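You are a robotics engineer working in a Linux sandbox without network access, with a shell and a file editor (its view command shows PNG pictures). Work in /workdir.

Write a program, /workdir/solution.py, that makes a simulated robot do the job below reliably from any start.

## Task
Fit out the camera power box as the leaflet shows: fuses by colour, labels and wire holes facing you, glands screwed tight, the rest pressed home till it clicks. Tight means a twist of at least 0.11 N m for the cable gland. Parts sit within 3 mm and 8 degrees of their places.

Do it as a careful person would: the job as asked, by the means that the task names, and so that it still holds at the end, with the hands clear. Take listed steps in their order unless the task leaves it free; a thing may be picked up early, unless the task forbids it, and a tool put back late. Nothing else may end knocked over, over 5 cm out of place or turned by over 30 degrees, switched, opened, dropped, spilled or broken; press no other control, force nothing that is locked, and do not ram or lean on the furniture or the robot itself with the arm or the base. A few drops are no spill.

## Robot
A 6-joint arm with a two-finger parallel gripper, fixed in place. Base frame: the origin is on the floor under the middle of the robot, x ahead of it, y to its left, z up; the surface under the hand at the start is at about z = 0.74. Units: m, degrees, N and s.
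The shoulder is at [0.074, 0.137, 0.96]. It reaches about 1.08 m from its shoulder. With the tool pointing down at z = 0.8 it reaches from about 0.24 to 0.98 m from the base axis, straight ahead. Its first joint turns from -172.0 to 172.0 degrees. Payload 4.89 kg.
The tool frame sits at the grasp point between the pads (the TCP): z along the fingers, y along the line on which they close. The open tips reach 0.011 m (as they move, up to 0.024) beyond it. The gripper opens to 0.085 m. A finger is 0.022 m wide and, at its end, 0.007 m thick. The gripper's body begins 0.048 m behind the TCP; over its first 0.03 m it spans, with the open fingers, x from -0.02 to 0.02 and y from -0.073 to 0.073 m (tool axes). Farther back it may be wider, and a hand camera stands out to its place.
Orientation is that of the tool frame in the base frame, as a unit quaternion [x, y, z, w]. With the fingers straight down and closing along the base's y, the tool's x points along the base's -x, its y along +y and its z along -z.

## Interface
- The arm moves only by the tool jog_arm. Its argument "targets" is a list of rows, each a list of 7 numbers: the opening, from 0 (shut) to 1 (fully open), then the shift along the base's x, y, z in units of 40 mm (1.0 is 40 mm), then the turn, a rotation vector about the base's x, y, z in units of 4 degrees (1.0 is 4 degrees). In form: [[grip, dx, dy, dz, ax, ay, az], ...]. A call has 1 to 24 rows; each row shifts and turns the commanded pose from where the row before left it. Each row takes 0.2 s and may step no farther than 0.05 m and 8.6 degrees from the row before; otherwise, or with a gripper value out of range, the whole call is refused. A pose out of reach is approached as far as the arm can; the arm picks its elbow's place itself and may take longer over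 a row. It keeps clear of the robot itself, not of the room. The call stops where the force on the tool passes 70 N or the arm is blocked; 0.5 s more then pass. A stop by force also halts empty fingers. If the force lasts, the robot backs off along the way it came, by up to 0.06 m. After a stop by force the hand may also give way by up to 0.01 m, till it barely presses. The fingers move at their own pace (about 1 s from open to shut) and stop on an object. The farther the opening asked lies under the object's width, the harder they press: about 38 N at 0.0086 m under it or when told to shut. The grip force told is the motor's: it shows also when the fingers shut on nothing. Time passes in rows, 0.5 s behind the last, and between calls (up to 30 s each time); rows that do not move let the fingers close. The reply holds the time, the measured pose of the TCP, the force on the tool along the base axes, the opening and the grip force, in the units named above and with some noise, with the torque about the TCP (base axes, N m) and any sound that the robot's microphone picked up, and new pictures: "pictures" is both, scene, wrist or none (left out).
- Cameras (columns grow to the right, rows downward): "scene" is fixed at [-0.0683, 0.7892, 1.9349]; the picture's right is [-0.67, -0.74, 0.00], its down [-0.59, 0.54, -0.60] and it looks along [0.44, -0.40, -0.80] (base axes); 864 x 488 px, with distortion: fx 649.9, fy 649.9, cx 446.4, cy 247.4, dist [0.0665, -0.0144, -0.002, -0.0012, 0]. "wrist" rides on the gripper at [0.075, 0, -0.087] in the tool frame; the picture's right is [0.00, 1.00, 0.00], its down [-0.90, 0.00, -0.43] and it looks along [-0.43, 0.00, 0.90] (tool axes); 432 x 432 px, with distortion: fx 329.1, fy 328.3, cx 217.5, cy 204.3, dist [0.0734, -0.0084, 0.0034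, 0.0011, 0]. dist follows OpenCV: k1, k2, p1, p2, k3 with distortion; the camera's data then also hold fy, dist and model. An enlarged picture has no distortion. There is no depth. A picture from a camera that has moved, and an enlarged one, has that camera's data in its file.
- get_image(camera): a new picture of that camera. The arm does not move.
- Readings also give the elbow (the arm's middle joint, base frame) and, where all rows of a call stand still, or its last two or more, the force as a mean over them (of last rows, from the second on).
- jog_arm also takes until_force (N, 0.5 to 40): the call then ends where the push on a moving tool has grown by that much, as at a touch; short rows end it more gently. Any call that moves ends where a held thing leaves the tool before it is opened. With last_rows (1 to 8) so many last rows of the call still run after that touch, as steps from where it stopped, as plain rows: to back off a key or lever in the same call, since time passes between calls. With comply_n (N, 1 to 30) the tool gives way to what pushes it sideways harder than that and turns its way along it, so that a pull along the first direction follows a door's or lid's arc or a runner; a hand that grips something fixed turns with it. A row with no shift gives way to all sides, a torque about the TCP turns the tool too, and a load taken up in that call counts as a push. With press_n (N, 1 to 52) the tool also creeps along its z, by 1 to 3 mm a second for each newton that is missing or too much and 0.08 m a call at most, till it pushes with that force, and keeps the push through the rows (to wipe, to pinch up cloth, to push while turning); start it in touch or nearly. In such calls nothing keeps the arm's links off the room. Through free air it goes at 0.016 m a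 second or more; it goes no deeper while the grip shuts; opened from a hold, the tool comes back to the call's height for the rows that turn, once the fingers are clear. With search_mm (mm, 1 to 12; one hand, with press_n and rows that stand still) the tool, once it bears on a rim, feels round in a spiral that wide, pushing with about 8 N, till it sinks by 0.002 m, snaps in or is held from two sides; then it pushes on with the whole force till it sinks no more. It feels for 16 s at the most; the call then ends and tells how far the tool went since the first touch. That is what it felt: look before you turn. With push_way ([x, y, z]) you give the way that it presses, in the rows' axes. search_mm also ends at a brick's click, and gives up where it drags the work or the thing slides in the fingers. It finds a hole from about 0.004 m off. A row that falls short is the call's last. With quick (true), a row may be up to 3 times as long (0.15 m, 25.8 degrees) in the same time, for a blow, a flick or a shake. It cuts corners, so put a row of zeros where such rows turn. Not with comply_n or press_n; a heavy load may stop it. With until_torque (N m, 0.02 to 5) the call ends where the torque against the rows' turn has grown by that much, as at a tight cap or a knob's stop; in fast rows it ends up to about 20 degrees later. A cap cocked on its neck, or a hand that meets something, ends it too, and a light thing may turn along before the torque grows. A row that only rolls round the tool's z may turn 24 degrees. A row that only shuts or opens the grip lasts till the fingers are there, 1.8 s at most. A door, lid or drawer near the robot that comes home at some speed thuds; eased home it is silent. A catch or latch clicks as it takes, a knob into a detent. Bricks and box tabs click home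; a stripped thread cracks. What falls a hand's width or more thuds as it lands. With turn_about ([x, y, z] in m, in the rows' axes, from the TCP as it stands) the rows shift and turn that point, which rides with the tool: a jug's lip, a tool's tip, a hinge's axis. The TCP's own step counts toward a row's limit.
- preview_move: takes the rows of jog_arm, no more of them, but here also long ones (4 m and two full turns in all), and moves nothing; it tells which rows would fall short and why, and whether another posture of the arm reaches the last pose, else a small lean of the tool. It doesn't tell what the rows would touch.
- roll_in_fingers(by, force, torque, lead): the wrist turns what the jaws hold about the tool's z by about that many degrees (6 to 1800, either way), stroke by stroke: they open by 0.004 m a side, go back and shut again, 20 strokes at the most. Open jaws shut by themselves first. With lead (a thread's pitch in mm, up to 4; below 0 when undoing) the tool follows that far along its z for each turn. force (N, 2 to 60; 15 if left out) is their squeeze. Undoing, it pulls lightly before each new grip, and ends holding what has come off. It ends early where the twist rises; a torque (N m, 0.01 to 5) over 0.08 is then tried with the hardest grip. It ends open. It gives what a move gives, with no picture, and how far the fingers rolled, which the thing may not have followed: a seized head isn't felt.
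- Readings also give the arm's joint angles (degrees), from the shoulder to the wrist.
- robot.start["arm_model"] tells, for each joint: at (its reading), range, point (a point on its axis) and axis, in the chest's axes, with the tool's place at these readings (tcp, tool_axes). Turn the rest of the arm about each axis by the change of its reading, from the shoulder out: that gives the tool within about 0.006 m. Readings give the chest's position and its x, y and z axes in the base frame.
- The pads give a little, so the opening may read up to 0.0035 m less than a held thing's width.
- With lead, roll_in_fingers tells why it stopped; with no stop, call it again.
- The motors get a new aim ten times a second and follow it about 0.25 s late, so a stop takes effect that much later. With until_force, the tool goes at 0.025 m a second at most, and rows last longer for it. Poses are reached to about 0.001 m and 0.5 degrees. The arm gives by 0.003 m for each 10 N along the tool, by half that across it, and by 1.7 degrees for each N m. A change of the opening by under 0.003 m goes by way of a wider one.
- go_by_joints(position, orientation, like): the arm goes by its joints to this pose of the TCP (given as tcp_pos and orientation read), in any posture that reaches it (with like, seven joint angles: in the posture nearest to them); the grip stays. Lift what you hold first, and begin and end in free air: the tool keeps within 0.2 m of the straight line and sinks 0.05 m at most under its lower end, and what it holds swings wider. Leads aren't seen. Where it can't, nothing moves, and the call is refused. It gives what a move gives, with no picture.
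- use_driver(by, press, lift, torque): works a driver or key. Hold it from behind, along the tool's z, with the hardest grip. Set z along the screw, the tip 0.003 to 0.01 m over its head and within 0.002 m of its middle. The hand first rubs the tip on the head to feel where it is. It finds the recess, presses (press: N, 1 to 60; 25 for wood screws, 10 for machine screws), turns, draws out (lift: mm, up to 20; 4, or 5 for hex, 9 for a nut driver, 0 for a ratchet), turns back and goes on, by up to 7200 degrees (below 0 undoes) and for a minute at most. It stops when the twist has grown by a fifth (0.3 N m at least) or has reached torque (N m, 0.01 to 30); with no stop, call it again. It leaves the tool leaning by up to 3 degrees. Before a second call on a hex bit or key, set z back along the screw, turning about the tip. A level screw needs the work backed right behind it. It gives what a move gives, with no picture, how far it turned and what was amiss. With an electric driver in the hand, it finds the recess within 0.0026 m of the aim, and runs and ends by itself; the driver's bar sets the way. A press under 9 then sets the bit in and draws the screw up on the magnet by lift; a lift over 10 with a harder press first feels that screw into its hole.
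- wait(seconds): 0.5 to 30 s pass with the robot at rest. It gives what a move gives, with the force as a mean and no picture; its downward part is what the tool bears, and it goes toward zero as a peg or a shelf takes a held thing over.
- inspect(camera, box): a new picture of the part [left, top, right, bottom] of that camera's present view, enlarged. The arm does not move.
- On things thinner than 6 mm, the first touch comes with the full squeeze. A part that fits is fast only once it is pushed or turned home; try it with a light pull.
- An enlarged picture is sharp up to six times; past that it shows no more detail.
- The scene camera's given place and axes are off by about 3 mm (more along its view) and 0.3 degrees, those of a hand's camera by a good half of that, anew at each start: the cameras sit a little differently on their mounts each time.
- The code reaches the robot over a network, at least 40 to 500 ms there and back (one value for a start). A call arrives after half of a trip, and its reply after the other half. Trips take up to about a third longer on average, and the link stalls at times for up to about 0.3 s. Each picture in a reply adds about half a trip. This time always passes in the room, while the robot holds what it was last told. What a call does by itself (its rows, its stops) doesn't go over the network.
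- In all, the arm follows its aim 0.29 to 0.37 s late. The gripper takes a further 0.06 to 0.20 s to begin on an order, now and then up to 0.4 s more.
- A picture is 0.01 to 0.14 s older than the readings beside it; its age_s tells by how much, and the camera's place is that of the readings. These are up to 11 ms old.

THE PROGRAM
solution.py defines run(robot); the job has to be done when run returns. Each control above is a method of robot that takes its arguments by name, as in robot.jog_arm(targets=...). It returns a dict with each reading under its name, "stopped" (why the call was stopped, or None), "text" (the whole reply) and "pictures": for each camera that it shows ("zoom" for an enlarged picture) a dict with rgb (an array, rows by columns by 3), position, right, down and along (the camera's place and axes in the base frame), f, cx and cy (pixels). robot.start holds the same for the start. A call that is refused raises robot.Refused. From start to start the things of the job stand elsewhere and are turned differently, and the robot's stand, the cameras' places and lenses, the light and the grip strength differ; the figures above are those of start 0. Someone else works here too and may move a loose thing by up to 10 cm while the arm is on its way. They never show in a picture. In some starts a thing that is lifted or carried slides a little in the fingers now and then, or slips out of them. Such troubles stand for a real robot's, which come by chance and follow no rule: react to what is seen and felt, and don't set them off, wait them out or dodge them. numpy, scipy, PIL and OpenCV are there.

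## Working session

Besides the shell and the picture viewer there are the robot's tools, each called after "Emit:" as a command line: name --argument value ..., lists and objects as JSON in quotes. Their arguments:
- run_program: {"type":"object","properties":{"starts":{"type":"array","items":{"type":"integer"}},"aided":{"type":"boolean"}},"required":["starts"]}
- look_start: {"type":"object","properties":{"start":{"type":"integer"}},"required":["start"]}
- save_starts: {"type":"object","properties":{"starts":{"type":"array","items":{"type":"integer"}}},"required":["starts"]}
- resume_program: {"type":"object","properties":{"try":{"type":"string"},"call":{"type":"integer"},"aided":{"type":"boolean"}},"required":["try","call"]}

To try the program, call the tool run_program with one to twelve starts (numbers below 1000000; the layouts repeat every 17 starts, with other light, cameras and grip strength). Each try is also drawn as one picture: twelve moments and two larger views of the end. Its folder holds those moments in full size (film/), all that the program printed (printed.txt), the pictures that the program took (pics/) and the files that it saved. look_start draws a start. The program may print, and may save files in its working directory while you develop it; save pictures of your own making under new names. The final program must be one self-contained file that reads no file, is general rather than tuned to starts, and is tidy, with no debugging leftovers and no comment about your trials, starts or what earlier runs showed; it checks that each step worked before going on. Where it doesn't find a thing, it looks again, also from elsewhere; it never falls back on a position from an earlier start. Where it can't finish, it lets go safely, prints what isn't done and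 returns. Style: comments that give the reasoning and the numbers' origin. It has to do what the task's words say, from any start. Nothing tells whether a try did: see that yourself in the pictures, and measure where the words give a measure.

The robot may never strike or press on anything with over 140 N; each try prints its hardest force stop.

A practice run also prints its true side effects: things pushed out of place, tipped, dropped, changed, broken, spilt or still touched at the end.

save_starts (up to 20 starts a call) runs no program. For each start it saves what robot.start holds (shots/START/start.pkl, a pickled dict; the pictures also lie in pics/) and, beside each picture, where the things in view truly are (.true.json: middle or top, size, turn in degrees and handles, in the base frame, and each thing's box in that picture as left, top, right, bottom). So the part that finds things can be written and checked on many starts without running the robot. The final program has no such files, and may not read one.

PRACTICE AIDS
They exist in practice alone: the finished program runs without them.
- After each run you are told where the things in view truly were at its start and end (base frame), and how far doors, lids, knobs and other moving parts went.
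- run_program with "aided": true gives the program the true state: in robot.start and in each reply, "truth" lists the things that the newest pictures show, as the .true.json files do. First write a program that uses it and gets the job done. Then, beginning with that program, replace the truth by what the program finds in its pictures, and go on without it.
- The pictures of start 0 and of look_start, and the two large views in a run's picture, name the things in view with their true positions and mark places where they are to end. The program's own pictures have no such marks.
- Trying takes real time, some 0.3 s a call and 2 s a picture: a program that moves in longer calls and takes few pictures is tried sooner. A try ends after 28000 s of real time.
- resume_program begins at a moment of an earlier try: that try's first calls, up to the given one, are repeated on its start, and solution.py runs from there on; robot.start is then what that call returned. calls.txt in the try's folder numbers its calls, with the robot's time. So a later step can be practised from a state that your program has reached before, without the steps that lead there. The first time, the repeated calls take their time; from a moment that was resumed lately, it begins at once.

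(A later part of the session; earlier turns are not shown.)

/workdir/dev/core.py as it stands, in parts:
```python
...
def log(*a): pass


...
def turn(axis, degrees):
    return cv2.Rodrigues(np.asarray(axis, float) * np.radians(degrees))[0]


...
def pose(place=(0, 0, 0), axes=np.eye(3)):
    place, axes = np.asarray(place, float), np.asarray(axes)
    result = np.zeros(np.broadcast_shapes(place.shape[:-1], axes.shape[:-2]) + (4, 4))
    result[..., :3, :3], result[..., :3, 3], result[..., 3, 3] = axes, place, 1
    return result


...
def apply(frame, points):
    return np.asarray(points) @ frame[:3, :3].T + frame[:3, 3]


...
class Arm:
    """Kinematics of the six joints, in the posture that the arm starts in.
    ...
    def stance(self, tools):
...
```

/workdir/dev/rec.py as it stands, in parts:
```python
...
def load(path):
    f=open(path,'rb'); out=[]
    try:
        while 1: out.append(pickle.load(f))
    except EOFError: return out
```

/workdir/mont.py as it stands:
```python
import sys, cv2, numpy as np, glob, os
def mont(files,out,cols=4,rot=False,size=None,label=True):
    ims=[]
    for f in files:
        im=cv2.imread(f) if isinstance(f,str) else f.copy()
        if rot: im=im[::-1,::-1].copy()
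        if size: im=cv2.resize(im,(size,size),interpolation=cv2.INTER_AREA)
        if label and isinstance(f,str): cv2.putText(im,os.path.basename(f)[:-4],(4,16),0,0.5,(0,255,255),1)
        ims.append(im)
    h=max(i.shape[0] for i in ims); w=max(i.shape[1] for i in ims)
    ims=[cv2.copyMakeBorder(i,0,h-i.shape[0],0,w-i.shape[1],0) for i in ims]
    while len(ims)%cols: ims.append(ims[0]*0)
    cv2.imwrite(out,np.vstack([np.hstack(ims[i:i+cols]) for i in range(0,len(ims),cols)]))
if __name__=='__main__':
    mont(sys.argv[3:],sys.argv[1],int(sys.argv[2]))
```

```bash
cd /workdir; cat > dev/lg.sh <<'EOF'
#!/bin/bash
# lg.sh RUN START [from-pattern] : the log from a pattern on, shortened
sed -n "/${3:-SURVEY done}/,\$p" /workdir/runs/$1_start$2/log.txt | sed -e "s/jog_arm //; s/'rows': /r/; s/'d': //; s/'until_force': /uf/; s/, / /g; s/  */ /g"
EOF
chmod +x dev/lg.sh; dev/lg.sh 007 5 | cut -c1-230 | head -150
```

```text
SURVEY done {'grey cap': 1} ['pink fuse' 'purple fuse' 'red fuse' 'orange fuse' 'purple fuse']
MOVE terminal block True 3.587918011304235 7.38600563344578e-05 0.0 [ 0. 0. 35.23]
 #127 t=184.0 {r8 [182.6 -23.7 -34.4]} p=[648.2 302.3 850.1] F=[-0.6 -0.2 0.4] w=18.7 g=0.1 
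recheck terminal block #128 d [-0.1 0.36 -0.02] r [-0.03 -0.47 -0.49] [0.89 0.97]
 #129 t=187.3 {uf5.0 r11 [-0.7 0.2 -52.4]} p=[648.0 302.7 798.0] F=[-0.1 0.1 0.3] w=18.7 g=0.1 
 #130 t=188.3 {r1 [-0.5 -0.2 -0.3]} p=[646.9 302.2 797.1] F=[0.2 0.0 0.1] w=18.7 g=0.0 
 #131 t=189.2 {r1 [0.6 0.3 0.6]} p=[647.9 302.7 797.1] F=[0.0 0.0 0.5] w=18.7 g=0.1 
 #132 t=190.2 {r1 [-0.4 -0.2 0.6]} p=[647.8 302.6 797.9] F=[0.1 -1.0 0.0] w=18.7 g=0.0 
recheck terminal block #133 d [-0.04 -0.18 0.06] r [-0.44 -0.04 0.3 ] [0.77 0.89]
 #134 t=191.9 {uf5.0 r3 [0.0 -0.1 -14.9]} p=[646.5 302.9 783.6] F=[0.3 -0.7 -0.5] w=18.7 g=0.1 
 #135 t=192.9 {r1 [1.3 -0.4 -0.6]} p=[648.2 302.5 782.7] F=[0.1 -0.3 1.1] w=18.7 g=0.1 
 #136 t=193.8 {r1 [-0.4 0.0 0.3]} p=[648.2 302.5 782.6] F=[1.0 0.1 0.2] w=18.7 g=0.1 
 #137 t=194.8 {r1 [-0.4 0.0 0.4]} p=[648.2 302.4 783.7] F=[0.6 -0.1 -0.1] w=18.7 g=0.1 
 #138 t=195.8 {r1 [-0.4 0.1 -0.7]} p=[647.3 301.8 782.7] F=[0.1 -0.4 0.2] w=18.7 g=0.2 
 #139 t=196.8 {r1 [0.5 0.7 0.3]} p=[647.8 303.4 782.8] F=[0.9 0.7 -0.2] w=18.7 g=0.0 
recheck terminal block #140 d [-0.03 0.03 0.05] r [ 0.27 -0.25 -0.22] [0.86 0.94]
 #141 t=198.5 {r1 [0.0 0.0 0.0]} p=[647.8 303.4 782.8] F=[0.08 0.06 0.03] w=14.1 g=17.3 
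 #142 t=199.9 {r3 [-0.0 -0.0 12.0]} p=[648.5 303.7 795.8] F=[-0.5 -0.7 0.9] w=14.1 g=17.8 
 #143 t=201.2 {r3 [-0.0 -0.0 63.0]} p=[647.6 303.0 858.0] F=[1.1 0.0 0.0] w=14.1 g=17.0 
hold terminal block #144 d [-0.41 -0.49 -0.28] r [ 1.2 -0.86 -0.15] [0.7 0.66]
 #145 t=202.7 {r2 [-49.8 -64.6 0.8]} p=[599.0 236.0 857.6] F=[-0.5 -0.4 -0.7] w=14.1 g=16.5 
hold terminal block #146 d [-0.23 -0.31 -0. ] r [-0.77 0.26 0.1 ] [0.73 0.71]
 #147 t=206.2 {uf5.0 r12 [-1.8 2.1 -54.9]} p=[595.2 240.8 803.8] F=[-0.6 0.3 -0.6] w=14.1 g=17.0 
hold terminal block #148 d [ 0.3 -0.11 0.33] r [0.08 0.46 0.22] [0.75 0.66]
 #149 t=207.5 {r1 [1.9 -2.6 -0.8]} p=[597.5 238.1 803.2] F=[0.4 0.3 -0.2] w=14.1 g=16.9 
 #150 t=208.5 {r1 [-0.4 0.1 -0.2]} p=[596.6 237.6 803.3] F=[-0.1 -0.5 0.4] w=14.1 g=16.9 
 #151 t=209.4 {r1 [0.5 0.6 -0.3]} p=[596.9 238.9 802.2] F=[0.4 -0.1 -0.3] w=14.1 g=16.7 
 #152 t=210.4 {r1 [0.2 -0.7 0.8]} p=[597.4 238.2 802.3] F=[-0.2 0.3 0.3] w=14.1 g=17.3 
 #153 t=211.4 {r1 [-0.3 -0.0 0.7]} p=[597.3 238.3 803.5] F=[0.6 -0.2 -0.9] w=14.1 g=17.3 
 #154 wait t=212.6 {'seconds': 0.5} p=[597.3 238.3 803.5] F=[-0.14 -0.05 0.11] w=14.1 g=17.1 
HOVER [ 0.31 -0.08 10.31] [-0.14 -0.05 0.11] 
 #155 t=215.9 {uf2.5 r13 [-0.2 -0.1 -12.3]} p=[597.5 238.5 794.0] F=[0.7 -1.3 1.4] w=14.1 g=17.4 stopped in row 13: the force on the tool changed by as much as was asked; the commanded pose now lies on the row's line as far along 
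TOUCH [0.37 0.47 0.8 ] [ 0.7 -1.3 1.4] 
hold terminal block #156 d [ 0.01 -0.08 0.2 ] r [-0.39 2.73 -0.05] [0.73 0.68]
 #157 t=217.5 {r3 [0.0 0.0 -1.0]} p=[597.5 238.5 793.8] F=[-0.49 0.2 2.17] w=14.1 g=17.0 
STEP [ 0.38 -0.07 0.4 ] [-0.49 0.2 2.17] 
 #158 t=218.9 {r3 [0.0 0.0 -1.0]} p=[597.4 238.5 792.9] F=[-2.44 1.84 3.85] w=14.1 g=17.4 ['heard: snap']
STEP [ 0.18 0.03 -0.5 ] [-2.44 1.84 3.85] 
 #159 t=220.3 {r3 [0.0 0.0 -1.0]} p=[597.4 238.5 792.9] F=[-2.38 2.07 5.77] w=14.1 g=17.0 
STEP [ 0.28 0.03 -0.5 ] [-2.38 2.07 5.77] 
 #160 t=221.7 {r3 [0.0 0.0 -1.0]} p=[597.4 238.5 792.9] F=[-3.07 1.84 8.09] w=14.1 g=16.5 
STEP [ 0.28 0.03 -0.5 ] [-3.07 1.84 8.09] 
 #161 t=223.0 {r3 [0.0 0.0 -1.0]} p=[597.4 238.5 792.8] F=[-3.37 2.09 10.55] w=14.1 g=16.7 
STEP [ 0.28 -0.07 -0.6 ] [-3.37 2.09 10.55] 
 #162 t=224.4 {r3 [0.0 0.0 -1.0]} p=[597.4 238.5 792.8] F=[-4.3 2.05 12.69] w=14.1 g=16.0 
STEP [ 0.28 -0.07 -0.6 ] [-4.3 2.05 12.69] 
 #163 t=225.8 {r3 [0.0 0.0 -1.0]} p=[597.4 238.5 792.8] F=[-3.84 -0.46 15.22] w=14.1 g=16.7 
STEP [ 0.33 -0.12 -0.59] [-3.84 -0.46 15.22] 
 #164 t=227.1 {r3 [0.0 0.0 -1.0]} p=[597.5 238.4 792.4] F=[-5.2 1.77 17.29] w=14.1 g=16.2 
STEP [ 0.43 -0.12 -1. ] [-5.2 1.77 17.29] 
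 #165 t=228.5 {r3 [0.0 0.0 -1.0]} p=[597.4 238.3 792.1] F=[-4.59 -0.37 16.66] w=14.1 g=16.5 
STEP [ 0.33 -0.32 -1.29] [-4.59 -0.37 16.66] 
 #166 t=229.9 {r3 [0.0 0.0 -1.0]} p=[597.3 238.3 790.5] F=[-6.05 1.31 16.76] w=14.1 g=16.4 
STEP [ 0.23 -0.22 -2.9 ] [-6.05 1.31 16.76] 
 #167 t=231.3 {r3 [0.0 0.0 -1.0]} p=[597.3 238.2 790.1] F=[-5.84 1.38 16.62] w=14.1 g=17.5 
STEP [ 0.23 -0.32 -3.3 ] [-5.84 1.38 16.62] 
 #168 t=232.6 {r3 [0.0 0.0 -1.0]} p=[597.6 238.0 788.4] F=[-6.32 1.3 16.39] w=14.1 g=16.9 
STEP [ 0.53 -0.52 -5. ] [-6.32 1.3 16.39] 
 #169 t=234.0 {r3 [0.0 0.0 -1.0]} p=[597.5 238.3 786.5] F=[-7.37 -1.6 16.4] w=14.1 g=17.0 
STEP [ 0.37 -0.37 -6.89] [-7.37 -1.6 16.4 ] 
 #170 t=235.4 {r3 [0.0 0.0 -1.0]} p=[597.4 238.3 786.1] F=[-5.65 -0.67 16.32] w=14.1 g=16.5 
STEP [ 0.38 -0.37 -7.29] [-5.65 -0.67 16.32] 
 #171 t=236.8 {r3 [0.0 0.0 -1.0]} p=[597.4 238.3 785.2] F=[-6.42 1.53 16.21] w=14.1 g=16.9 
STEP [ 0.33 -0.22 -8.2 ] [-6.42 1.53 16.21] 
 #172 t=238.1 {r3 [0.0 0.0 -1.0]} p=[597.4 238.3 784.7] F=[-5.09 -0.78 16.16] w=14.1 g=15.7 
STEP [ 0.43 -0.32 -8.69] [-5.09 -0.78 16.16] 
 #173 t=239.5 {r3 [0.0 0.0 -1.0]} p=[597.7 238.4 784.2] F=[-4.81 -0.45 16.06] w=14.1 g=16.0 
STEP [ 0.73 -0.22 -9.19] [-4.81 -0.45 16.06] 
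 #174 t=240.9 {r3 [0.0 0.0 -1.0]} p=[597.6 238.4 782.8] F=[-5.36 -0.92 16.14] w=14.1 g=15.7 
STEP [ 0.63 -0.22 -10.59] [-5.36 -0.92 16.14] 
 #175 t=242.3 {r3 [0.0 0.0 -1.0]} p=[597.5 238.4 781.4] F=[-5.2 -0.85 15.83] w=13.6 g=16.2 
STEP [ 0.53 -0.22 -11.99] [-5.2 -0.85 15.83] 
 #176 t=243.7 {r3 [0.0 0.0 -1.0]} p=[597.5 238.4 781.2] F=[-6.19 -0.84 18.98] w=13.6 g=15.7 
STEP [ 0.53 -0.22 -12.19] [-6.19 -0.84 18.98] 
 #177 t=245.0 {r3 [0.0 0.0 -1.0]} p=[597.5 238.3 781.2] F=[-8.17 0.58 21.68] w=14.2 g=15.7 
STEP [ 0.58 -0.27 -12.19] [-8.17 0.58 21.68] 
 #178 t=246.4 {r3 [0.0 0.0 -1.0]} p=[597.5 238.3 781.1] F=[-8.07 -1.6 24.07] w=13.6 g=15.7 
STEP [ 0.63 -0.22 -12.29] [-8.07 -1.6 24.07] 
 #179 t=247.8 {r3 [0.0 0.0 -1.0]} p=[597.6 238.3 781.1] F=[-8.73 -1.89 26.07] w=13.6 g=16.1 
STEP [ 0.73 -0.22 -12.29] [-8.73 -1.89 26.07] 
 #180 t=249.2 {r3 [0.0 0.0 -1.0]} p=[597.6 238.3 781.1] F=[-9.48 -2.02 28.72] w=13.6 g=15.9 
STEP [ 0.78 -0.27 -12.29] [-9.48 -2.02 28.72] 
 #181 t=250.5 {r3 [0.0 0.0 -1.0]} p=[597.6 238.3 781.1] F=[-9.23 -1.94 28.84] w=13.9 g=15.3 
STEP [ 0.78 -0.27 -12.29] [-9.23 -1.94 28.84] 
 #182 t=251.9 {r3 [0.0 0.0 -1.0]} p=[597.7 238.4 781.1] F=[-10.83 -2.47 31.13] w=13.9 g=15.7 
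STEP [ 0.88 -0.17 -12.29] [-10.83 -2.47 31.13] 
 #183 t=253.3 {r3 [0.0 0.0 -1.0]} p=[597.7 238.4 781.0] F=[-11.03 -2.38 33.4] w=13.4 g=16.0 
STEP [ 0.93 -0.12 -12.39] [-11.03 -2.38 33.4 ] 
 #184 t=254.6 {r3 [0.0 0.0 -1.0]} p=[597.7 238.4 781.0] F=[-11.5 -2.44 35.87] w=13.4 g=15.8 
STEP [ 0.93 -0.12 -12.39] [-11.5 -2.44 35.87] 
 #185 t=256.0 {r3 [0.0 0.0 -1.0]} p=[597.8 238.4 781.0] F=[-12.51 -2.51 38.29] w=14.0 g=15.9 
STEP [ 1.02 -0.12 -12.39] [-12.51 -2.51 38.29] 
 #186 t=257.4 {r3 [0.0 0.0 -1.0]} p=[597.8 238.4 781.0] F=[-12.9 -3.01 40.83] w=14.0 g=16.1 
STEP [ 1.02 -0.12 -12.39] [-12.9 -3.01 40.83] 
hold terminal block #187 d [0.44 0.05 0.26] r [ 0.28 6.98 -0.15] [0.48 0.84]
 #188 t=259.1 {r3 [0.0 0.0 12.2]} p=[598.0 238.4 781.1] F=[-2.46 0.54 14.21] w=13.9 g=15.6 ['heard: pop']
BACK [ 1.15 -1.93 -12.41] [-2.46 0.54 14.21] 
 #189 t=260.4 {r3 [0.0 0.0 0.6]} p=[598.0 238.4 781.1] F=[-1.65 0.51 11.15] w=13.9 g=15.7 
PULL [ 1.15 -1.93 -12.41] [-1.65 0.51 11.15] 
 #190 t=261.8 {r3 [0.0 0.0 0.6]} p=[598.0 238.4 781.2] F=[-0.71 0.87 8.97] w=13.9 g=15.7 
PULL [ 1.1 -1.88 -12.31] [-0.71 0.87 8.97] 
 #191 t=263.6 {r1 [0.0 0.0 0.0]} p=[598.0 238.4 781.3] F=[-0.03 0.25 0.06] w=20.6 g=0.1 
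 #192 t=265.0 {r3 [0.1 0.0 12.0]} p=[598.0 238.5 788.6] F=[0.8 0.3 0.7] w=20.6 g=0.0 
 #193 t=266.4 {r3 [0.6 0.0 59.5]} p=[598.1 238.3 848.1] F=[0.7 0.2 -0.7] w=20.6 g=0.0 
 #194 t=269.5 {r12 [0.6 102.3 36.8]} p=[598.8 340.9 885.3] F=[0.5 -0.3 -0.4] w=20.6 g=0.1 
 #196 t=271.8 {r5 [-0.5 -205.2 0.5]} p=[599.3 134.9 886.3] F=[0.1 -0.1 0.2] w=20.6 g=0.0 
 #198 t=274.0 {r5 [-66.5 103.5 16.7]} p=[532.8 237.5 903.0] F=[-0.6 -0.6 0.3] w=20.6 g=0.1 
seated terminal block #199 d [-0.83 0.08 0.5 ] r [-1.16 0.27 -0.62] [0.79 0.98]
SEATED terminal block [-57.09 108.2 10.57] [0.59 0.27 1.18]
MOVE relay True 2.5718637247149227 0.0001747610213007993 0.0 [ 0. 0. 35.05]
 #200 t=276.9 {r8 [-6.1 262.1 -55.3]} p=[524.8 500.5 845.6] F=[-0.8 0.2 -0.2] w=24.7 g=0.1 
recheck relay #201 d [-0.39 -0.43 0.25] r [ 0.05 -1.51 0.51] [0.96 0.99]
 #202 t=279.6 {uf5.0 r8 [2.1 -1.2 -37.9]} p=[528.3 498.9 810.2] F=[0.7 0.2 0.6] w=24.7 g=0.1 
 #203 t=280.6 {r1 [-1.4 0.4 -2.5]} p=[526.8 499.6 807.2] F=[0.1 -0.3 0.0] w=24.7 g=0.0 
 #204 t=281.6 {r1 [0.1 -0.3 0.5]} p=[526.9 499.5 807.3] F=[0.1 0.4 0.8] w=24.7 g=0.0 
 #205 t=282.6 {r1 [0.0 -0.2 0.4]} p=[526.8 499.6 808.2] F=[0.1 0.1 0.4] w=24.7 g=0.1 
 #206 t=283.5 {r1 [0.1 -0.3 -0.5]} p=[526.9 499.6 808.2] F=[0.4 -0.1 -0.3] w=24.7 g=0.0 
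 #207 t=284.5 {r1 [0.0 -0.3 -0.5]} p=[526.5 498.1 807.4] F=[0.9 0.2 0.0] w=24.7 g=0.1 
recheck relay #208 d [-0.14 0. 0.34] r [-0. -0.12 -0. ] [0.95 0.99]
 #209 t=286.8 {uf5.0 r6 [0.5 1.2 -25.1]} p=[527.9 500.0 782.3] F=[0.2 0.9 -0.8] w=24.7 g=0.1 
 #210 t=287.8 {r1 [-0.9 -0.7 0.0]} p=[527.4 498.6 781.3] F=[-0.5 0.2 0.7] w=24.7 g=0.0 
 #211 t=288.7 {r1 [-0.4 0.7 1.0]} p=[527.1 499.4 782.3] F=[-0.3 0.3 0.4] w=24.7 g=0.1 
recheck relay #212 d [-0. -0.04 -0.13] r [ 0.06 -0.16 0.13] [0.84 0.99]
 #213 t=290.6 {r1 [0.0 0.0 0.0]} p=[527.0 499.5 782.4] F=[-0.13 0.06 -0.09] w=20.1 g=18.6 
 #214 t=292.0 {r3 [-0.0 0.0 12.0]} p=[527.3 498.7 795.6] F=[0.6 -0.2 0.1] w=20.1 g=18.5 
 #215 t=293.4 {r3 [-0.0 0.0 63.2]} p=[525.4 499.0 858.1] F=[0.0 -0.3 -0.4] w=20.1 g=18.4 
hold relay #216 d [ 0.04 -0.19 0.31] r [-0.17 -0.07 -0.12] [0.89 0.96]
 #217 t=296.0 {r8 [172.1 -265.4 0.4]} p=[698.1 233.3 857.7] F=[0.6 0.3 -1.3] w=20.1 g=18.1 
hold relay #218 d [-0.04 0.1 -0.09] r [-0. 1.04 0.23] [0.82 0.99]
 #219 t=299.5 {uf5.0 r12 [-0.5 -0.0 -55.0]} p=[697.8 234.4 803.4] F=[0.0 -0.7 0.2] w=20.1 g=19.5 
hold relay #220 d [ 1.43 -0.26 0.98] r [ 0.5 -0.08 -1.21] [0.58 0.76]
 #221 t=300.8 {r1 [-0.3 0.3 0.3]} p=[698.3 234.5 803.7] F=[0.2 -0.1 -0.6] w=20.1 g=18.7 
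 #222 t=301.8 {r1 [-0.8 0.2 -0.0]} p=[698.3 234.5 803.7] F=[-0.1 -0.1 0.0] w=20.1 g=18.8 
 #223 t=302.7 {r1 [-0.8 0.2 -0.0]} p=[697.9 235.0 804.1] F=[4.3 -1.5 -0.9] w=20.1 g=18.6 
 #224 t=303.7 {r1 [-0.4 -0.3 -0.4]} p=[697.7 235.2 804.2] F=[4.4 0.1 0.2] w=20.1 g=19.4 
 #225 t=304.7 {r1 [-0.2 -0.5 -0.5]} p=[698.0 234.9 804.0] F=[2.8 0.7 1.0] w=20.1 g=19.0 
 #226 wait t=305.9 {'seconds': 0.5} p=[698.0 234.9 804.0] F=[3.42 0.45 0.91] w=20.1 g=18.9 
HOVER [ 0.32 0.25 10.12] [3.42 0.45 0.91] 
 #227 t=307.2 {uf2.5 r13 [-0.5 -0.2 -12.1]} p=[697.7 234.5 803.6] F=[3.2 0.6 0.0] w=20.1 g=19.1 stopped in row 3: the force on the tool changed by as much as was asked; the commanded pose now lies on the row's line as far along as
TOUCH [ 0.38 -0.1 9.72] [3.2 0.6 0. ] 
hold relay #228 d [ 0.33 -0.05 0.33] r [ 0.46 0.22 -0.58] [0.59 0.76]
 #229 t=308.9 {r3 [0.0 0.0 -1.0]} p=[697.4 234.5 803.5] F=[6.81 0.66 -0.77] w=20.1 g=18.8 
STEP [ 0.36 -0.49 9.29] [ 6.81 0.66 -0.77] 
 #230 t=310.3 {r3 [0.0 0.0 -1.0]} p=[697.4 234.0 803.4] F=[6.05 1.77 1.25] w=20.1 g=18.9 
STEP [ 0.36 -0.89 9.19] [6.05 1.77 1.25] 
 #231 t=311.7 {r3 [0.0 0.0 -1.0]} p=[697.5 234.2 802.6] F=[4.57 -0.82 2.06] w=20.1 g=18.9 
STEP [ 0.41 -0.84 8.39] [ 4.57 -0.82 2.06] 
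 #232 t=313.0 {r3 [0.0 0.0 -1.0]} p=[697.5 234.3 802.2] F=[3.9 -0.72 2.54] w=20.1 g=19.5 
STEP [ 0.36 -0.69 7.99] [ 3.9 -0.72 2.54] 
 #233 t=314.4 {r3 [0.0 0.0 -1.0]} p=[697.8 234.4 801.6] F=[3.54 -0.54 4.5] w=20.1 g=18.9 
```

```bash
cd /workdir && for s in 0 1 2 3 4 5 6 7 8 9 10 11; do echo "== $s" $(dev/lg.sh 007 $s | grep -o 'w=[0-9.]* g=[0-9.]*' | awk -F'g=' '$2>5' | awk 'NR%25==1' | tr '\n' ';'); done; for s in 3 9 11; do echo == $s;  dev/lg.sh 007 $s | grep -E 'heard|^(HOVER|TOUCH|STEP|BACK|PULL|SEATED|hold|MOVE)' | sed 's/.*heard/heard/' | awk '/^STEP/{n++; if(n>16) next} !/^STEP|heard/{n=0} {print}' | cut -c1-100; done
```

```text
== 0 w=22.1 g=30.2;
== 1 w=19.2 g=23.6;w=19.0 g=23.3;
== 2 w=43.1 g=18.0;w=42.9 g=18.9;w=42.9 g=19.1;w=14.5 g=17.1;
== 3 w=19.9 g=30.5;w=19.9 g=30.9;w=21.4 g=39.3;
== 4 w=18.7 g=30.0;w=19.0 g=28.1;
== 5 w=14.1 g=17.3;w=14.1 g=16.5;w=20.1 g=18.7;w=20.1 g=19.6;
== 6 w=21.7 g=25.5;
== 7 w=5.3 g=28.0;
== 8 w=43.2 g=21.1;w=42.6 g=21.2;w=14.8 g=21.3;w=14.8 g=20.4;
== 9 w=20.0 g=20.1;w=20.0 g=20.3;w=21.4 g=23.5;
== 10
== 11 w=14.0 g=34.8;w=14.0 g=35.0;w=20.0 g=35.6;w=20.0 g=35.4;
== 3
MOVE relay True 2.6411007864205556 0.0002974528269147115 0.0 [ 0. 0. 35.05]
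hold relay #153 d [-0.3 1.14 -0.04] r [ 0.41 0.92 -0.13] [0.86 0.99]
hold relay #155 d [-0.02 -1.3 -0.15] r [-0.39 0.66 -1.48] [0.74 0.99]
hold relay #157 d [ 0.58 -0.3 0.32] r [ 0.21 0.36 -0.38] [0.75 0.86]
HOVER [-0.3 -0.06 9.91] [ 0.23 0. -0.34] 
TOUCH [-0.36 0.79 4.91] [0.3 0.5 0. ] 
hold relay #165 d [-0.17 0.08 -0.31] r [-0.03 0.2 0.15] [0.76 0.83]
STEP [-0.35 0.89 5.22] [-0.47 0.07 2.13] 
STEP [-0.4 0.94 5.13] [0.75 1.23 3.88] 
STEP [-0.4 1.04 4.82] [-0.9 0.01 5.94] 
STEP [-0.4 1.14 4.73] [0.46 1.28 6.07] 
STEP [-0.3 1.04 4.73] [0.06 1.91 7.86] 
STEP [-0.25 1.09 4.53] [-1.65 3.14 10.38] 
STEP [-0.25 1.19 4.23] [-2.42 3.34 12.29] 
STEP [-0.3 1.54 3.23] [-2.61 3.19 11.38] 
STEP [-0.3 1.54 2.83] [-2.32 3.06 12.32] 
STEP [-0.2 1.44 2.43] [-3.1 2.96 14.19] 
heard: snap']
STEP [-0.15 1.19 -0.57] [-2.18 3.32 12.29] 
STEP [-0.15 1.19 -0.78] [-4.57 1.7 13.63] 
STEP [-0.15 1.19 -0.77] [-3.1 2.95 15.37] 
STEP [-0.1 1.24 -0.77] [-3.41 2.82 17.32] 
STEP [-0.1 1.14 -0.88] [-3.89 2.57 19.43] 
STEP [-0.1 1.14 -0.88] [-4.8 2.69 21.77] 
hold relay #196 d [-1.18 -0.19 -1.08] r [ 0.68 -6.54 -0.17] [0.61 0.84]
BACK [ 0.87 4.45 -3.64] [-2.02 0.28 16.09] 
PULL [ 0.87 4.45 -3.64] [-1.83 0.45 15.23] 
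PULL [ 0.87 4.45 -3.64] [-2.15 2.55 13.41] 
SEATED relay [ 43.02 104.85 10.39] [ 0.43 -0.88 -1.13]
MOVE gland True 3.8760098135999743 0.00012102523764880386 0.0 [ 0. 0. 37.31]
hold gland #228 d [-0.02 0.66 0.12] r [-0.21 0.06 0.12] [0.74 0.84]
hold gland #230 d [-0.69 0.09 -0.28] r [-0.25 0.05 0.09] [0.74 0.82]
hold gland #232 d [ 0.19 -0.3 0.11] r [ 0.03 0.26 -0.02] [0.73 0.78]
HOVER [0.67 0.08 9.79] [-0.01 0. -0.08] 
TOUCH [0.36 0.26 5.08] [-0.4 2.4 0. ] 
hold gland #240 d [-0.05 0.35 0.02] r [ 0.03 -0.51 -0.11] [0.73 0.76]
== 9
MOVE relay True 2.6090129667022217 0.00013643025040560244 0.0 [ 0. 0. 35.05]
hold relay #144 d [-0.21 -0.94 0.62] r [-0.29 0.18 -1.05] [0.86 0.91]
hold relay #146 d [-2.17 -0.13 -0.48] r [0.22 0.95 0.25] [0.78 0.98]
hold relay #148 d [-0.32 -0.32 0.29] r [-0.26 1.62 0.07] [0.78 0.97]
HOVER [ 0.26 -0.16 10.38] [ 0.08 0.22 -0.26] 
TOUCH [-0.1 0.4 5.17] [ 1. 0.3 -1.1] 
hold relay #156 d [ 0.01 0.21 -0.05] r [-0.01 0.35 0.09] [0.78 0.98]
STEP [0.21 0.5 5.32] [-0.11 0.26 -1.06] 
STEP [0.11 0.5 5.32] [-0.51 -0.14 1.97] 
STEP [0.16 0.36 4.92] [-1.51 1.56 3.83] 
STEP [0.46 0.46 4.62] [-2.57 1.75 6.15] 
STEP [0.46 0.36 4.32] [-2.78 0.98 7.99] 
STEP [0.46 0.26 4.12] [-3.33 1.58 8.3 ] 
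STEP [ 0.46 -0.04 3.72] [-3.45 1.58 9.9 ] 
STEP [0.51 0.4 3.12] [-2.36 -0.08 10.43] 
STEP [0.61 0.5 2.92] [-2.42 -0.45 11.42] 
STEP [0.56 0.46 2.22] [-4.06 1. 13.25] 
heard: snap']
STEP [0.46 0.16 0.12] [-3.71 1.1 10.26] 
STEP [ 0.61 0.11 -0.68] [-3.64 1.13 11. ] 
STEP [ 0.61 0.11 -0.78] [-4.89 1.04 13.95] 
STEP [ 0.71 0. -0.78] [-3.96 -1.13 15.67] 
STEP [ 0.71 0. -0.78] [-4.06 -0.98 16.04] 
STEP [ 0.71 0. -0.78] [-4.6 -1.36 17.38] 
hold relay #187 d [-0.21 0.2 -0.21] r [ 0.44 0.1 -0.66] [0.59 0.83]
BACK [ 1. 0.63 -11.76] [0.1 0.74 9.61] 
PULL [ 0.9 0.63 -11.75] [0.11 0.55 7.79] 
PULL [ 0.9 0.63 -11.75] [0.31 0.86 7.39] 
SEATED relay [ 42.64 104.96 10.35] [-0.07 -0.27 -0.58]
MOVE gland True 3.864370136431831 0.00024030050416397298 0.0 [ 0. 0. 37.31]
hold gland #219 d [-0.4 -0.62 0.11] r [-0.1 -0.57 0.02] [0.7 0.86]
hold gland #221 d [0.57 0.08 0.51] r [0.01 0.25 0.1 ] [0.75 0.82]
hold gland #223 d [-0.09 0.21 0.08] r [0.06 0.04 0.09] [0.73 0.74]
HOVER [0.82 0.7 9.84] [-0.17 -0.13 0.23] 
TOUCH [0.37 1. 6.74] [ 0.4 -0.4 0.6] 
hold gland #231 d [-0.41 -0.36 -0.2 ] r [-0.11 0.07 -0.06] [0.72 0.73]
heard: thud' 'stopped in row 4: the held thing left the tool; the commanded pose is now the measured
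== 11
MOVE terminal block True 3.5038222478931274 0.00013215026106814213 0.0 [ 0. 0. 35.23]
hold terminal block #132 d [-0.17 -0.05 0.14] r [ 0.77 -0.35 -0.16] [0.7 0.64]
hold terminal block #134 d [0.04 0.27 0.28] r [-1.45 -0.29 0.55] [0.8 0.78]
hold terminal block #136 d [ 0.22 -0.22 0.3 ] r [-0.62 1.65 -0.29] [0.79 0.77]
HOVER [-0.69 -0.25 10.26] [ 0.35 0.04 -0.06] 
TOUCH [-0.39 0.05 4.26] [ 1.2 0.4 -0.4] 
hold terminal block #144 d [0.13 0.16 0.32] r [ 0.03 2.03 -0.18] [0.81 0.71]
STEP [-0.19 -1.03 2.94] [-0.34 2.13 0.64] 
STEP [-0.09 -1.13 2.84] [-0.2 2.7 0.03] 
STEP [-0.38 -0.83 1.04] [0.84 2.56 1.03] 
STEP [-0.53 -0.88 0.34] [0.2 1.03 1.07] 
STEP [-0.43 -0.78 0.14] [0.24 0.14 2.39] 
heard: snap']
STEP [-0.54 -0.48 -0.76] [-1.13 1.9 4. ] 
STEP [-0.54 -0.48 -0.76] [-2.38 1.78 6.9 ] 
STEP [-0.54 -0.58 -0.76] [-2.38 1.99 7.04] 
STEP [-0.54 -0.58 -0.76] [-2.6 1.9 9.54] 
STEP [-0.54 -0.58 -0.76] [-3.52 1.54 11.63] 
STEP [-0.54 -0.58 -0.76] [-4.04 1.57 13.82] 
STEP [-0.43 -0.48 -0.76] [-3.49 -0.96 15.78] 
STEP [-0.48 -0.53 -0.76] [-1.2 0.24 17.41] 
STEP [-0.43 -0.48 -0.76] [-4.22 -1.27 20.09] 
STEP [-0.43 -0.48 -0.76] [-5.12 -1.79 22.17] 
STEP [-0.38 -0.53 -0.76] [-3.15 -0.02 23.87] 
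hold terminal block #169 d [-0.1 0.17 0.05] r [ 0.08 4.01 -0.14] [0.68 0.8 ]
BACK [-0.04 -0.81 -1.56] [-4.19 1.49 14.48] 
PULL [ 0.01 -0.96 -1.56] [-3.95 1.35 13.72] 
PULL [-0.09 -0.86 -1.66] [-2.15 -0.13 11.26] 
SEATED terminal block [-57.92 107.73 10.87] [-0.35 0.26 -0.32]
MOVE relay True 2.8334425177996314 0.00035183244365416327 0.0 [ 0. 0. 41.05]
hold relay #201 d [-0.26 -0.2 0.13] r [-0.24 0.32 -1.08] [0.71 0.99]
hold relay #203 d [-1.39 -0.36 -0.3 ] r [-0.24 -1.42 0.08] [0.74 0.98]
hold relay #205 d [-0.26 0.2 0.13] r [-0.17 1.53 0.14] [0.79 0.98]
HOVER [0.88 0.02 9.56] [ 0.16 -0.41 -0.46] 
TOUCH [ 0.28 -0.08 6.56] [-0.2 -0.7 -0.6] 
hold relay #213 d [-0.15 -0.23 -0.04] r [-0.31 0.02 0.15] [0.8 0.98]
STEP [ 0.14 -0.22 6.81] [-0.16 0.15 -0.41] 
STEP [-0.01 0.04 6.1 ] [-1.52 -0.74 1.22] 
STEP [0.01 0.04 5.9 ] [-0.35 -0.61 2.2 ] 
STEP [0.04 0.18 5.21] [-2.53 -1.16 3.77] 
STEP [0.11 0.24 4.8 ] [-1.13 -0.47 6.16] 
STEP [0.24 0.38 4.71] [-3.24 -1.66 6.33] 
STEP [0.14 0.58 3.71] [-2.79 -1.36 8.2 ] 
STEP [0.11 0.54 3.6 ] [-1.71 -0.72 8.61] 
STEP [0.31 0.54 3.2 ] [-2.9 -1.03 10.12] 
STEP [0.31 0.64 2.8 ] [-2.41 -0.56 11.99] 
STEP [0.31 0.64 2.7 ] [-2.42 -0.97 12.09] 
heard: snap']
STEP [0.21 0.64 0.3 ] [-2.19 -0.7 10.03] 
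STEP [ 0.32 0.75 -0.41] [-3.64 0.44 11.32] 
STEP [ 0.26 0.71 -0.41] [-4.2 0.59 12.56] 
STEP [ 0.32 0.77 -0.42] [-4.82 0.28 14.79] 
STEP [ 0.32 0.77 -0.52] [-5.95 -0.31 18.1 ] 
hold relay #243 d [-0.21 -0.08 0.28] r [ 0.27 0.02 -0.74] [0.81 0.98]
BACK [ 0.87 0.16 -1.5 ] [-3.07 -0.51 18.75] 
PULL [ 0.87 0.16 -1.5 ] [-2.17 -0.61 15.9 ] 
PULL [ 0.85 0.14 -1.49] [-4.14 -1.9 14.5 ] 
SEATED relay [ 43.22 105.45 10.13] [ 0.11 -0.91 -0.17]
```

```bash
cd /workdir && python3 mont.py v/a.png 4 runs/007_start5/ov/{0140,0144,0148,0156,0212,0218,0220,0228}_*.jpg
```

```text
(no output)
```

View /workdir/v/a.png

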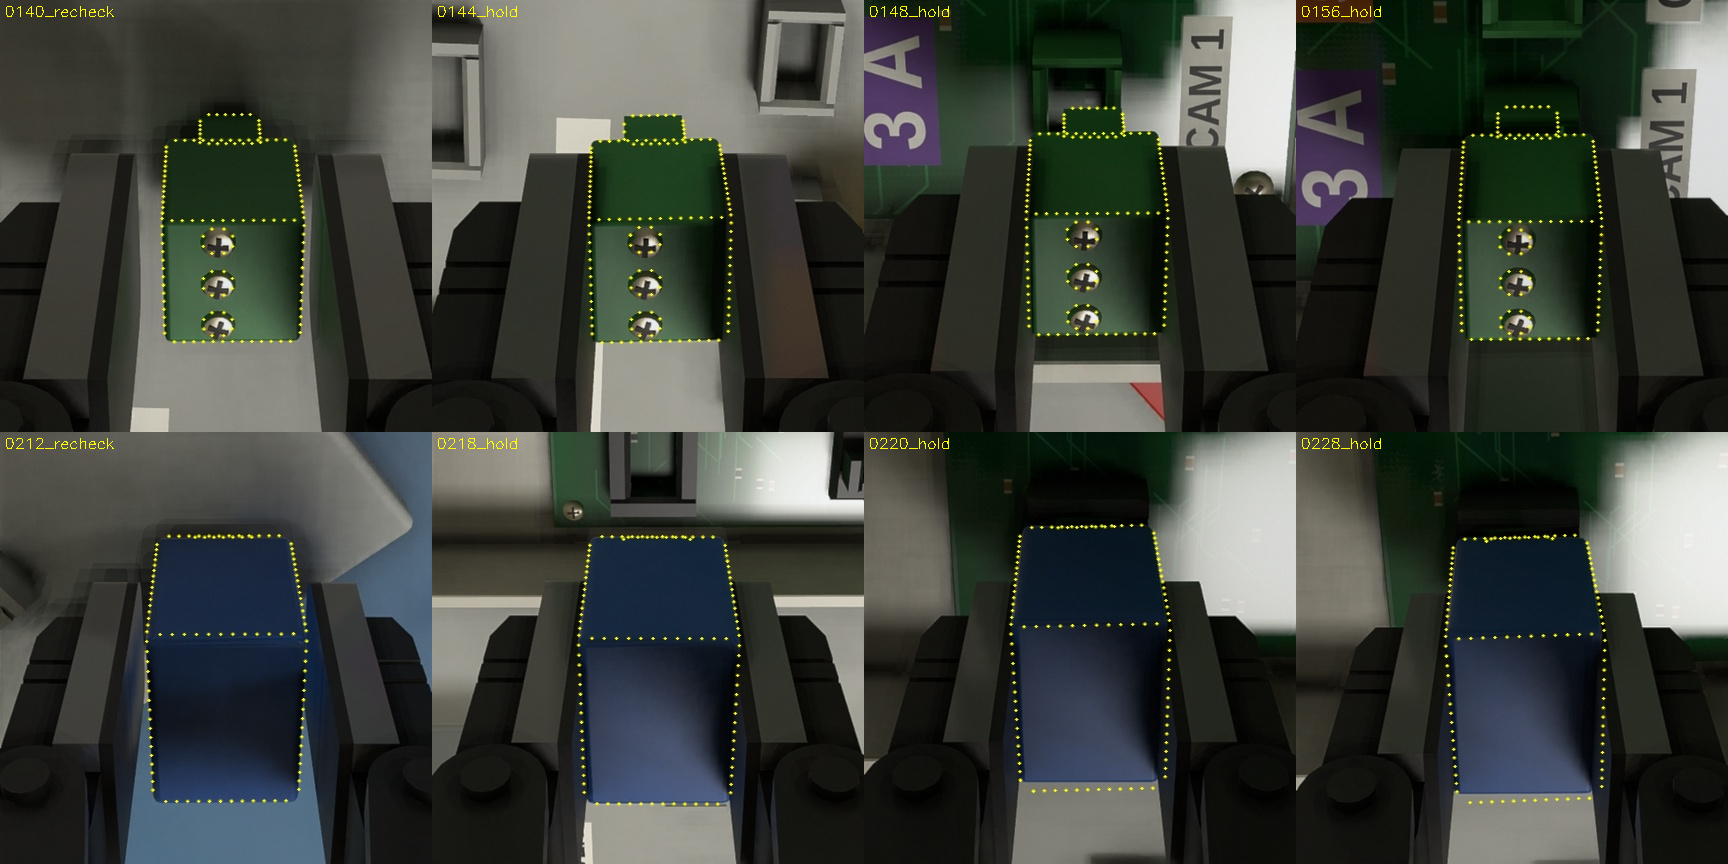

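```bash
cd /workdir/dev && cat > t13.py <<'EOF'
from ov import *
from rec import load
R=load('../runs/007_start5/rec.pkl'); arm=Arm(R[0][2])
def T(r): return pose(r['tcp_pos'],Rotation.from_quat(r['orientation']).as_matrix())
def joints(t):
    sw,d,h,p,l,ro=arm.stance(t); r=np.hypot(d,h)
    el=np.pi-np.arccos((arm.upper**2+arm.fore**2-r*r)/(2*arm.upper*arm.fore)); sh=np.pi/2-np.arctan2(h,d)-np.arccos((arm.upper**2+r*r-arm.fore**2)/(2*arm.upper*r))
    return np.degrees([sw,sh,el,sh+el+p,np.pi/2-l,ro])
last=None
for i,(n,k,r) in enumerate(R):
    if not(126<=i<156 or 200<=i<222): 
        if 'tcp_pos' in r: last=T(r)
        continue
    if n=='inspect': print(i,'   cam',(np.array(r['pictures']['zoom']['position'])-apply(last,[0.075,0,-0.087]))*1e3,r['pictures']['zoom'].get('age_s')); continue
    t=T(r); d=np.sum(k.get('targets',[[0]*7]),0); goal=pose(last[:3,3]+d[1:4]*.04,turn(d[4:],4)@last[:3,:3])
    print(i,'cmd',joints(goal)-joints(last),'q',joints(t),r['orientation'] if i<130 else ''); last=t
EOF
python3 t13.py
```

```text
126    cam [1.34 0.32 0.28] 0.039
127 cmd [ -8.29  19.05 -22.92  -4.03   0.19  49.54] q [ 15.49  32.54  92.61 124.74  89.98 -76.46] [0.719, -0.695, -0.002, 0.003]
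128    cam [0.84 0.62 0.31] 0.027
129 cmd [-0.14  4.16  2.52  7.17 -0.45 -0.7 ] q [ 15.27  36.59  95.42 132.52  89.29 -77.24] [0.722, -0.691, -0.003, -0.007]
130 cmd [ 0.08  0.1  -0.28 -0.61  0.24  0.08] q [ 15.5   36.71  95.22 132.03  89.94 -76.93] 
131 cmd [-0.14 -0.02 -0.09 -0.12 -0.41 -0.22] q [ 15.31  36.83  94.93 131.67  89.39 -77.12] 
132 cmd [ 0.04 -0.14  0.2   0.24  0.14 -0.03] q [ 15.32  36.71  95.06 131.83  89.43 -77.11] 
133    cam [1.48 0.49 0.65] 0.03
134 cmd [-0.02  1.47  0.04  1.11 -0.04  0.19] q [ 15.36  37.95  95.49 133.35  89.39 -77.07] 
135 cmd [-0.07  0.22 -0.38 -0.41 -0.    0.15] q [ 15.31  38.27  94.94 132.76  89.47 -77.2 ] 
136 cmd [-0.02 -0.09  0.16  0.18 -0.08  0.28] q [ 15.34  38.31  94.86 132.62  89.53 -76.61] 
137 cmd [-0.04 -0.13  0.25  0.33 -0.14 -0.31] q [ 15.29  38.04  95.37 133.46  89.43 -77.14] 
138 cmd [ 0.    0.14 -0.26 -0.52 -0.04  0.22] q [ 15.11  38.15  95.12 132.69  89.02 -76.84] 
139 cmd [ 0.19  0.02 -0.02  0.25  0.37 -0.08] q [ 15.4   38.26  94.93 132.74  89.47 -77.11] 
140    cam [1.14 0.32 0.55] 0.049
141 cmd [0. 0. 0. 0. 0. 0.] q [ 15.4   38.26  94.93 132.74  89.47 -77.11] 
142 cmd [ 0.   -1.1  -0.3  -1.39 -0.    0.  ] q [ 15.41  37.16  94.46 131.17  89.47 -77.11] 
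143 cmd [ 0.   -5.21 -2.38 -7.6  -0.    0.  ] q [ 15.37  31.87  92.33 123.75  89.47 -77.14] 
144    cam [0.84 0.82 0.65] 0.044
145 cmd [-4.27 -7.67 11.99  3.01  1.42 -1.63] q [ 10.86  24.27 104.49 127.17  90.93 -78.81] 
146    cam [1.21 0.94 0.55] 0.033
147 cmd [ 0.17  4.94  2.92  8.49 -0.15 -0.15] q [ 11.29  28.97 107.64 135.82  90.67 -79.03] 
148    cam [0.99 0.16 0.86] 0.031
149 cmd [-0.45  0.15 -0.15 -0.15 -0.36 -0.33] q [ 10.98  29.14 107.48 135.83  90.67 -79.33] 
150 cmd [-0.14 -0.01  0.01 -0.16 -0.36 -0.02] q [ 10.77  29.12 107.28 135.03  90.23 -79.07] 
151 cmd [ 0.08  0.    0.21  0.64  0.08 -0.29] q [ 10.86  29.18 107.58 135.91  90.17 -79.46] 
152 cmd [-0.02 -0.06 -0.1  -0.24  0.14  0.11] q [ 10.74  29.2  107.51 135.79  90.08 -79.58] 
153 cmd [ 0.1  -0.07 -0.03 -0.12  0.24  0.22] q [ 11.01  29.09 107.49 135.79  90.67 -78.67] 
154 cmd [0. 0. 0. 0. 0. 0.] q [ 11.01  29.09 107.49 135.79  90.67 -78.83] 
155 cmd [-0.16  1.26  0.34  1.45 -0.36 -0.53] q [ 10.77  30.08 107.72 136.88  90.07 -79.55] 
200 cmd [ 19.16  22.67 -46.46 -58.27  -9.67 -29.03] q [ 35.79  35.24  88.82 123.95  89.98 -15.8 ] 
201    cam [0.84 0.69 0.27] 0.03
202 cmd [-0.32  2.59  2.74  6.91 -0.34  0.19] q [ 35.43  37.74  91.21 130.27  89.76 -15.65] 
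203 cmd [ 0.05  0.09  0.35  0.58 -0.13  0.04] q [ 35.55  37.94  91.4  130.67  89.77 -15.53] 
204 cmd [-0.08 -0.11  0.16  0.18 -0.13 -0.08] q [ 35.37  37.71  92.05 131.75  89.3  -15.7 ] 
205 cmd [ 0.1   0.12 -0.49 -0.89  0.34  0.09] q [ 35.52  37.81  91.5  130.77  89.67 -15.56] 
206 cmd [-0.04  0.02  0.06  0.08 -0.03 -0.05] q [ 35.51  37.82  91.49 130.77  89.67 -15.56] 
207 cmd [-0.04  0.01  0.07  0.09 -0.03 -0.05] q [ 35.43  37.74  91.79 130.98  89.67 -15.65] 
208    cam [1.01 0.52 0.38] 0.047
209 cmd [ 0.04  2.31  0.51  2.94 -0.07  0.03] q [ 35.52  40.24  91.83 133.4   89.77 -15.55] 
210 cmd [-0.06 -0.19  0.46  0.52 -0.16 -0.07] q [ 35.42  40.15  92.25 133.86  89.67 -15.66] 
211 cmd [ 0.05 -0.1   0.04  0.06 -0.07  0.04] q [ 35.32  40.04  92.3  133.87  89.22 -15.75] 
212    cam [1.11 0.54 0.75] 0.052
213 cmd [0. 0. 0. 0. 0. 0.] q [ 35.33  40.04  92.3  133.86  89.22 -15.63] 
214 cmd [ 0.   -1.08 -0.28 -1.35  0.    0.  ] q [ 35.26  38.81  92.06 132.41  89.22 -15.7 ] 
215 cmd [ 0.   -5.14 -2.31 -7.45  0.    0.  ] q [ 35.38  33.6   90.   125.13  89.22 -15.59] 
216    cam [1.12 0.15 0.45] 0.026
217 cmd [-26.54   0.34  -1.24  -2.81   1.07 -65.53] q [  8.62  33.97  88.85 122.52  89.79 -81.22] 
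218    cam [0.52 1.25 0.71] 0.056
219 cmd [-0.25  4.21  2.49  6.85 -0.69 -0.6 ] q [  8.62  38.16  91.3  129.53  89.52 -81.79] 
220    cam [1.17 0.43 0.54] 0.026
221 cmd [-0.12  0.13 -0.52 -1.11 -0.42  1.3 ] q [  8.4   38.35  90.66 128.35  88.92 -80.96] 
```

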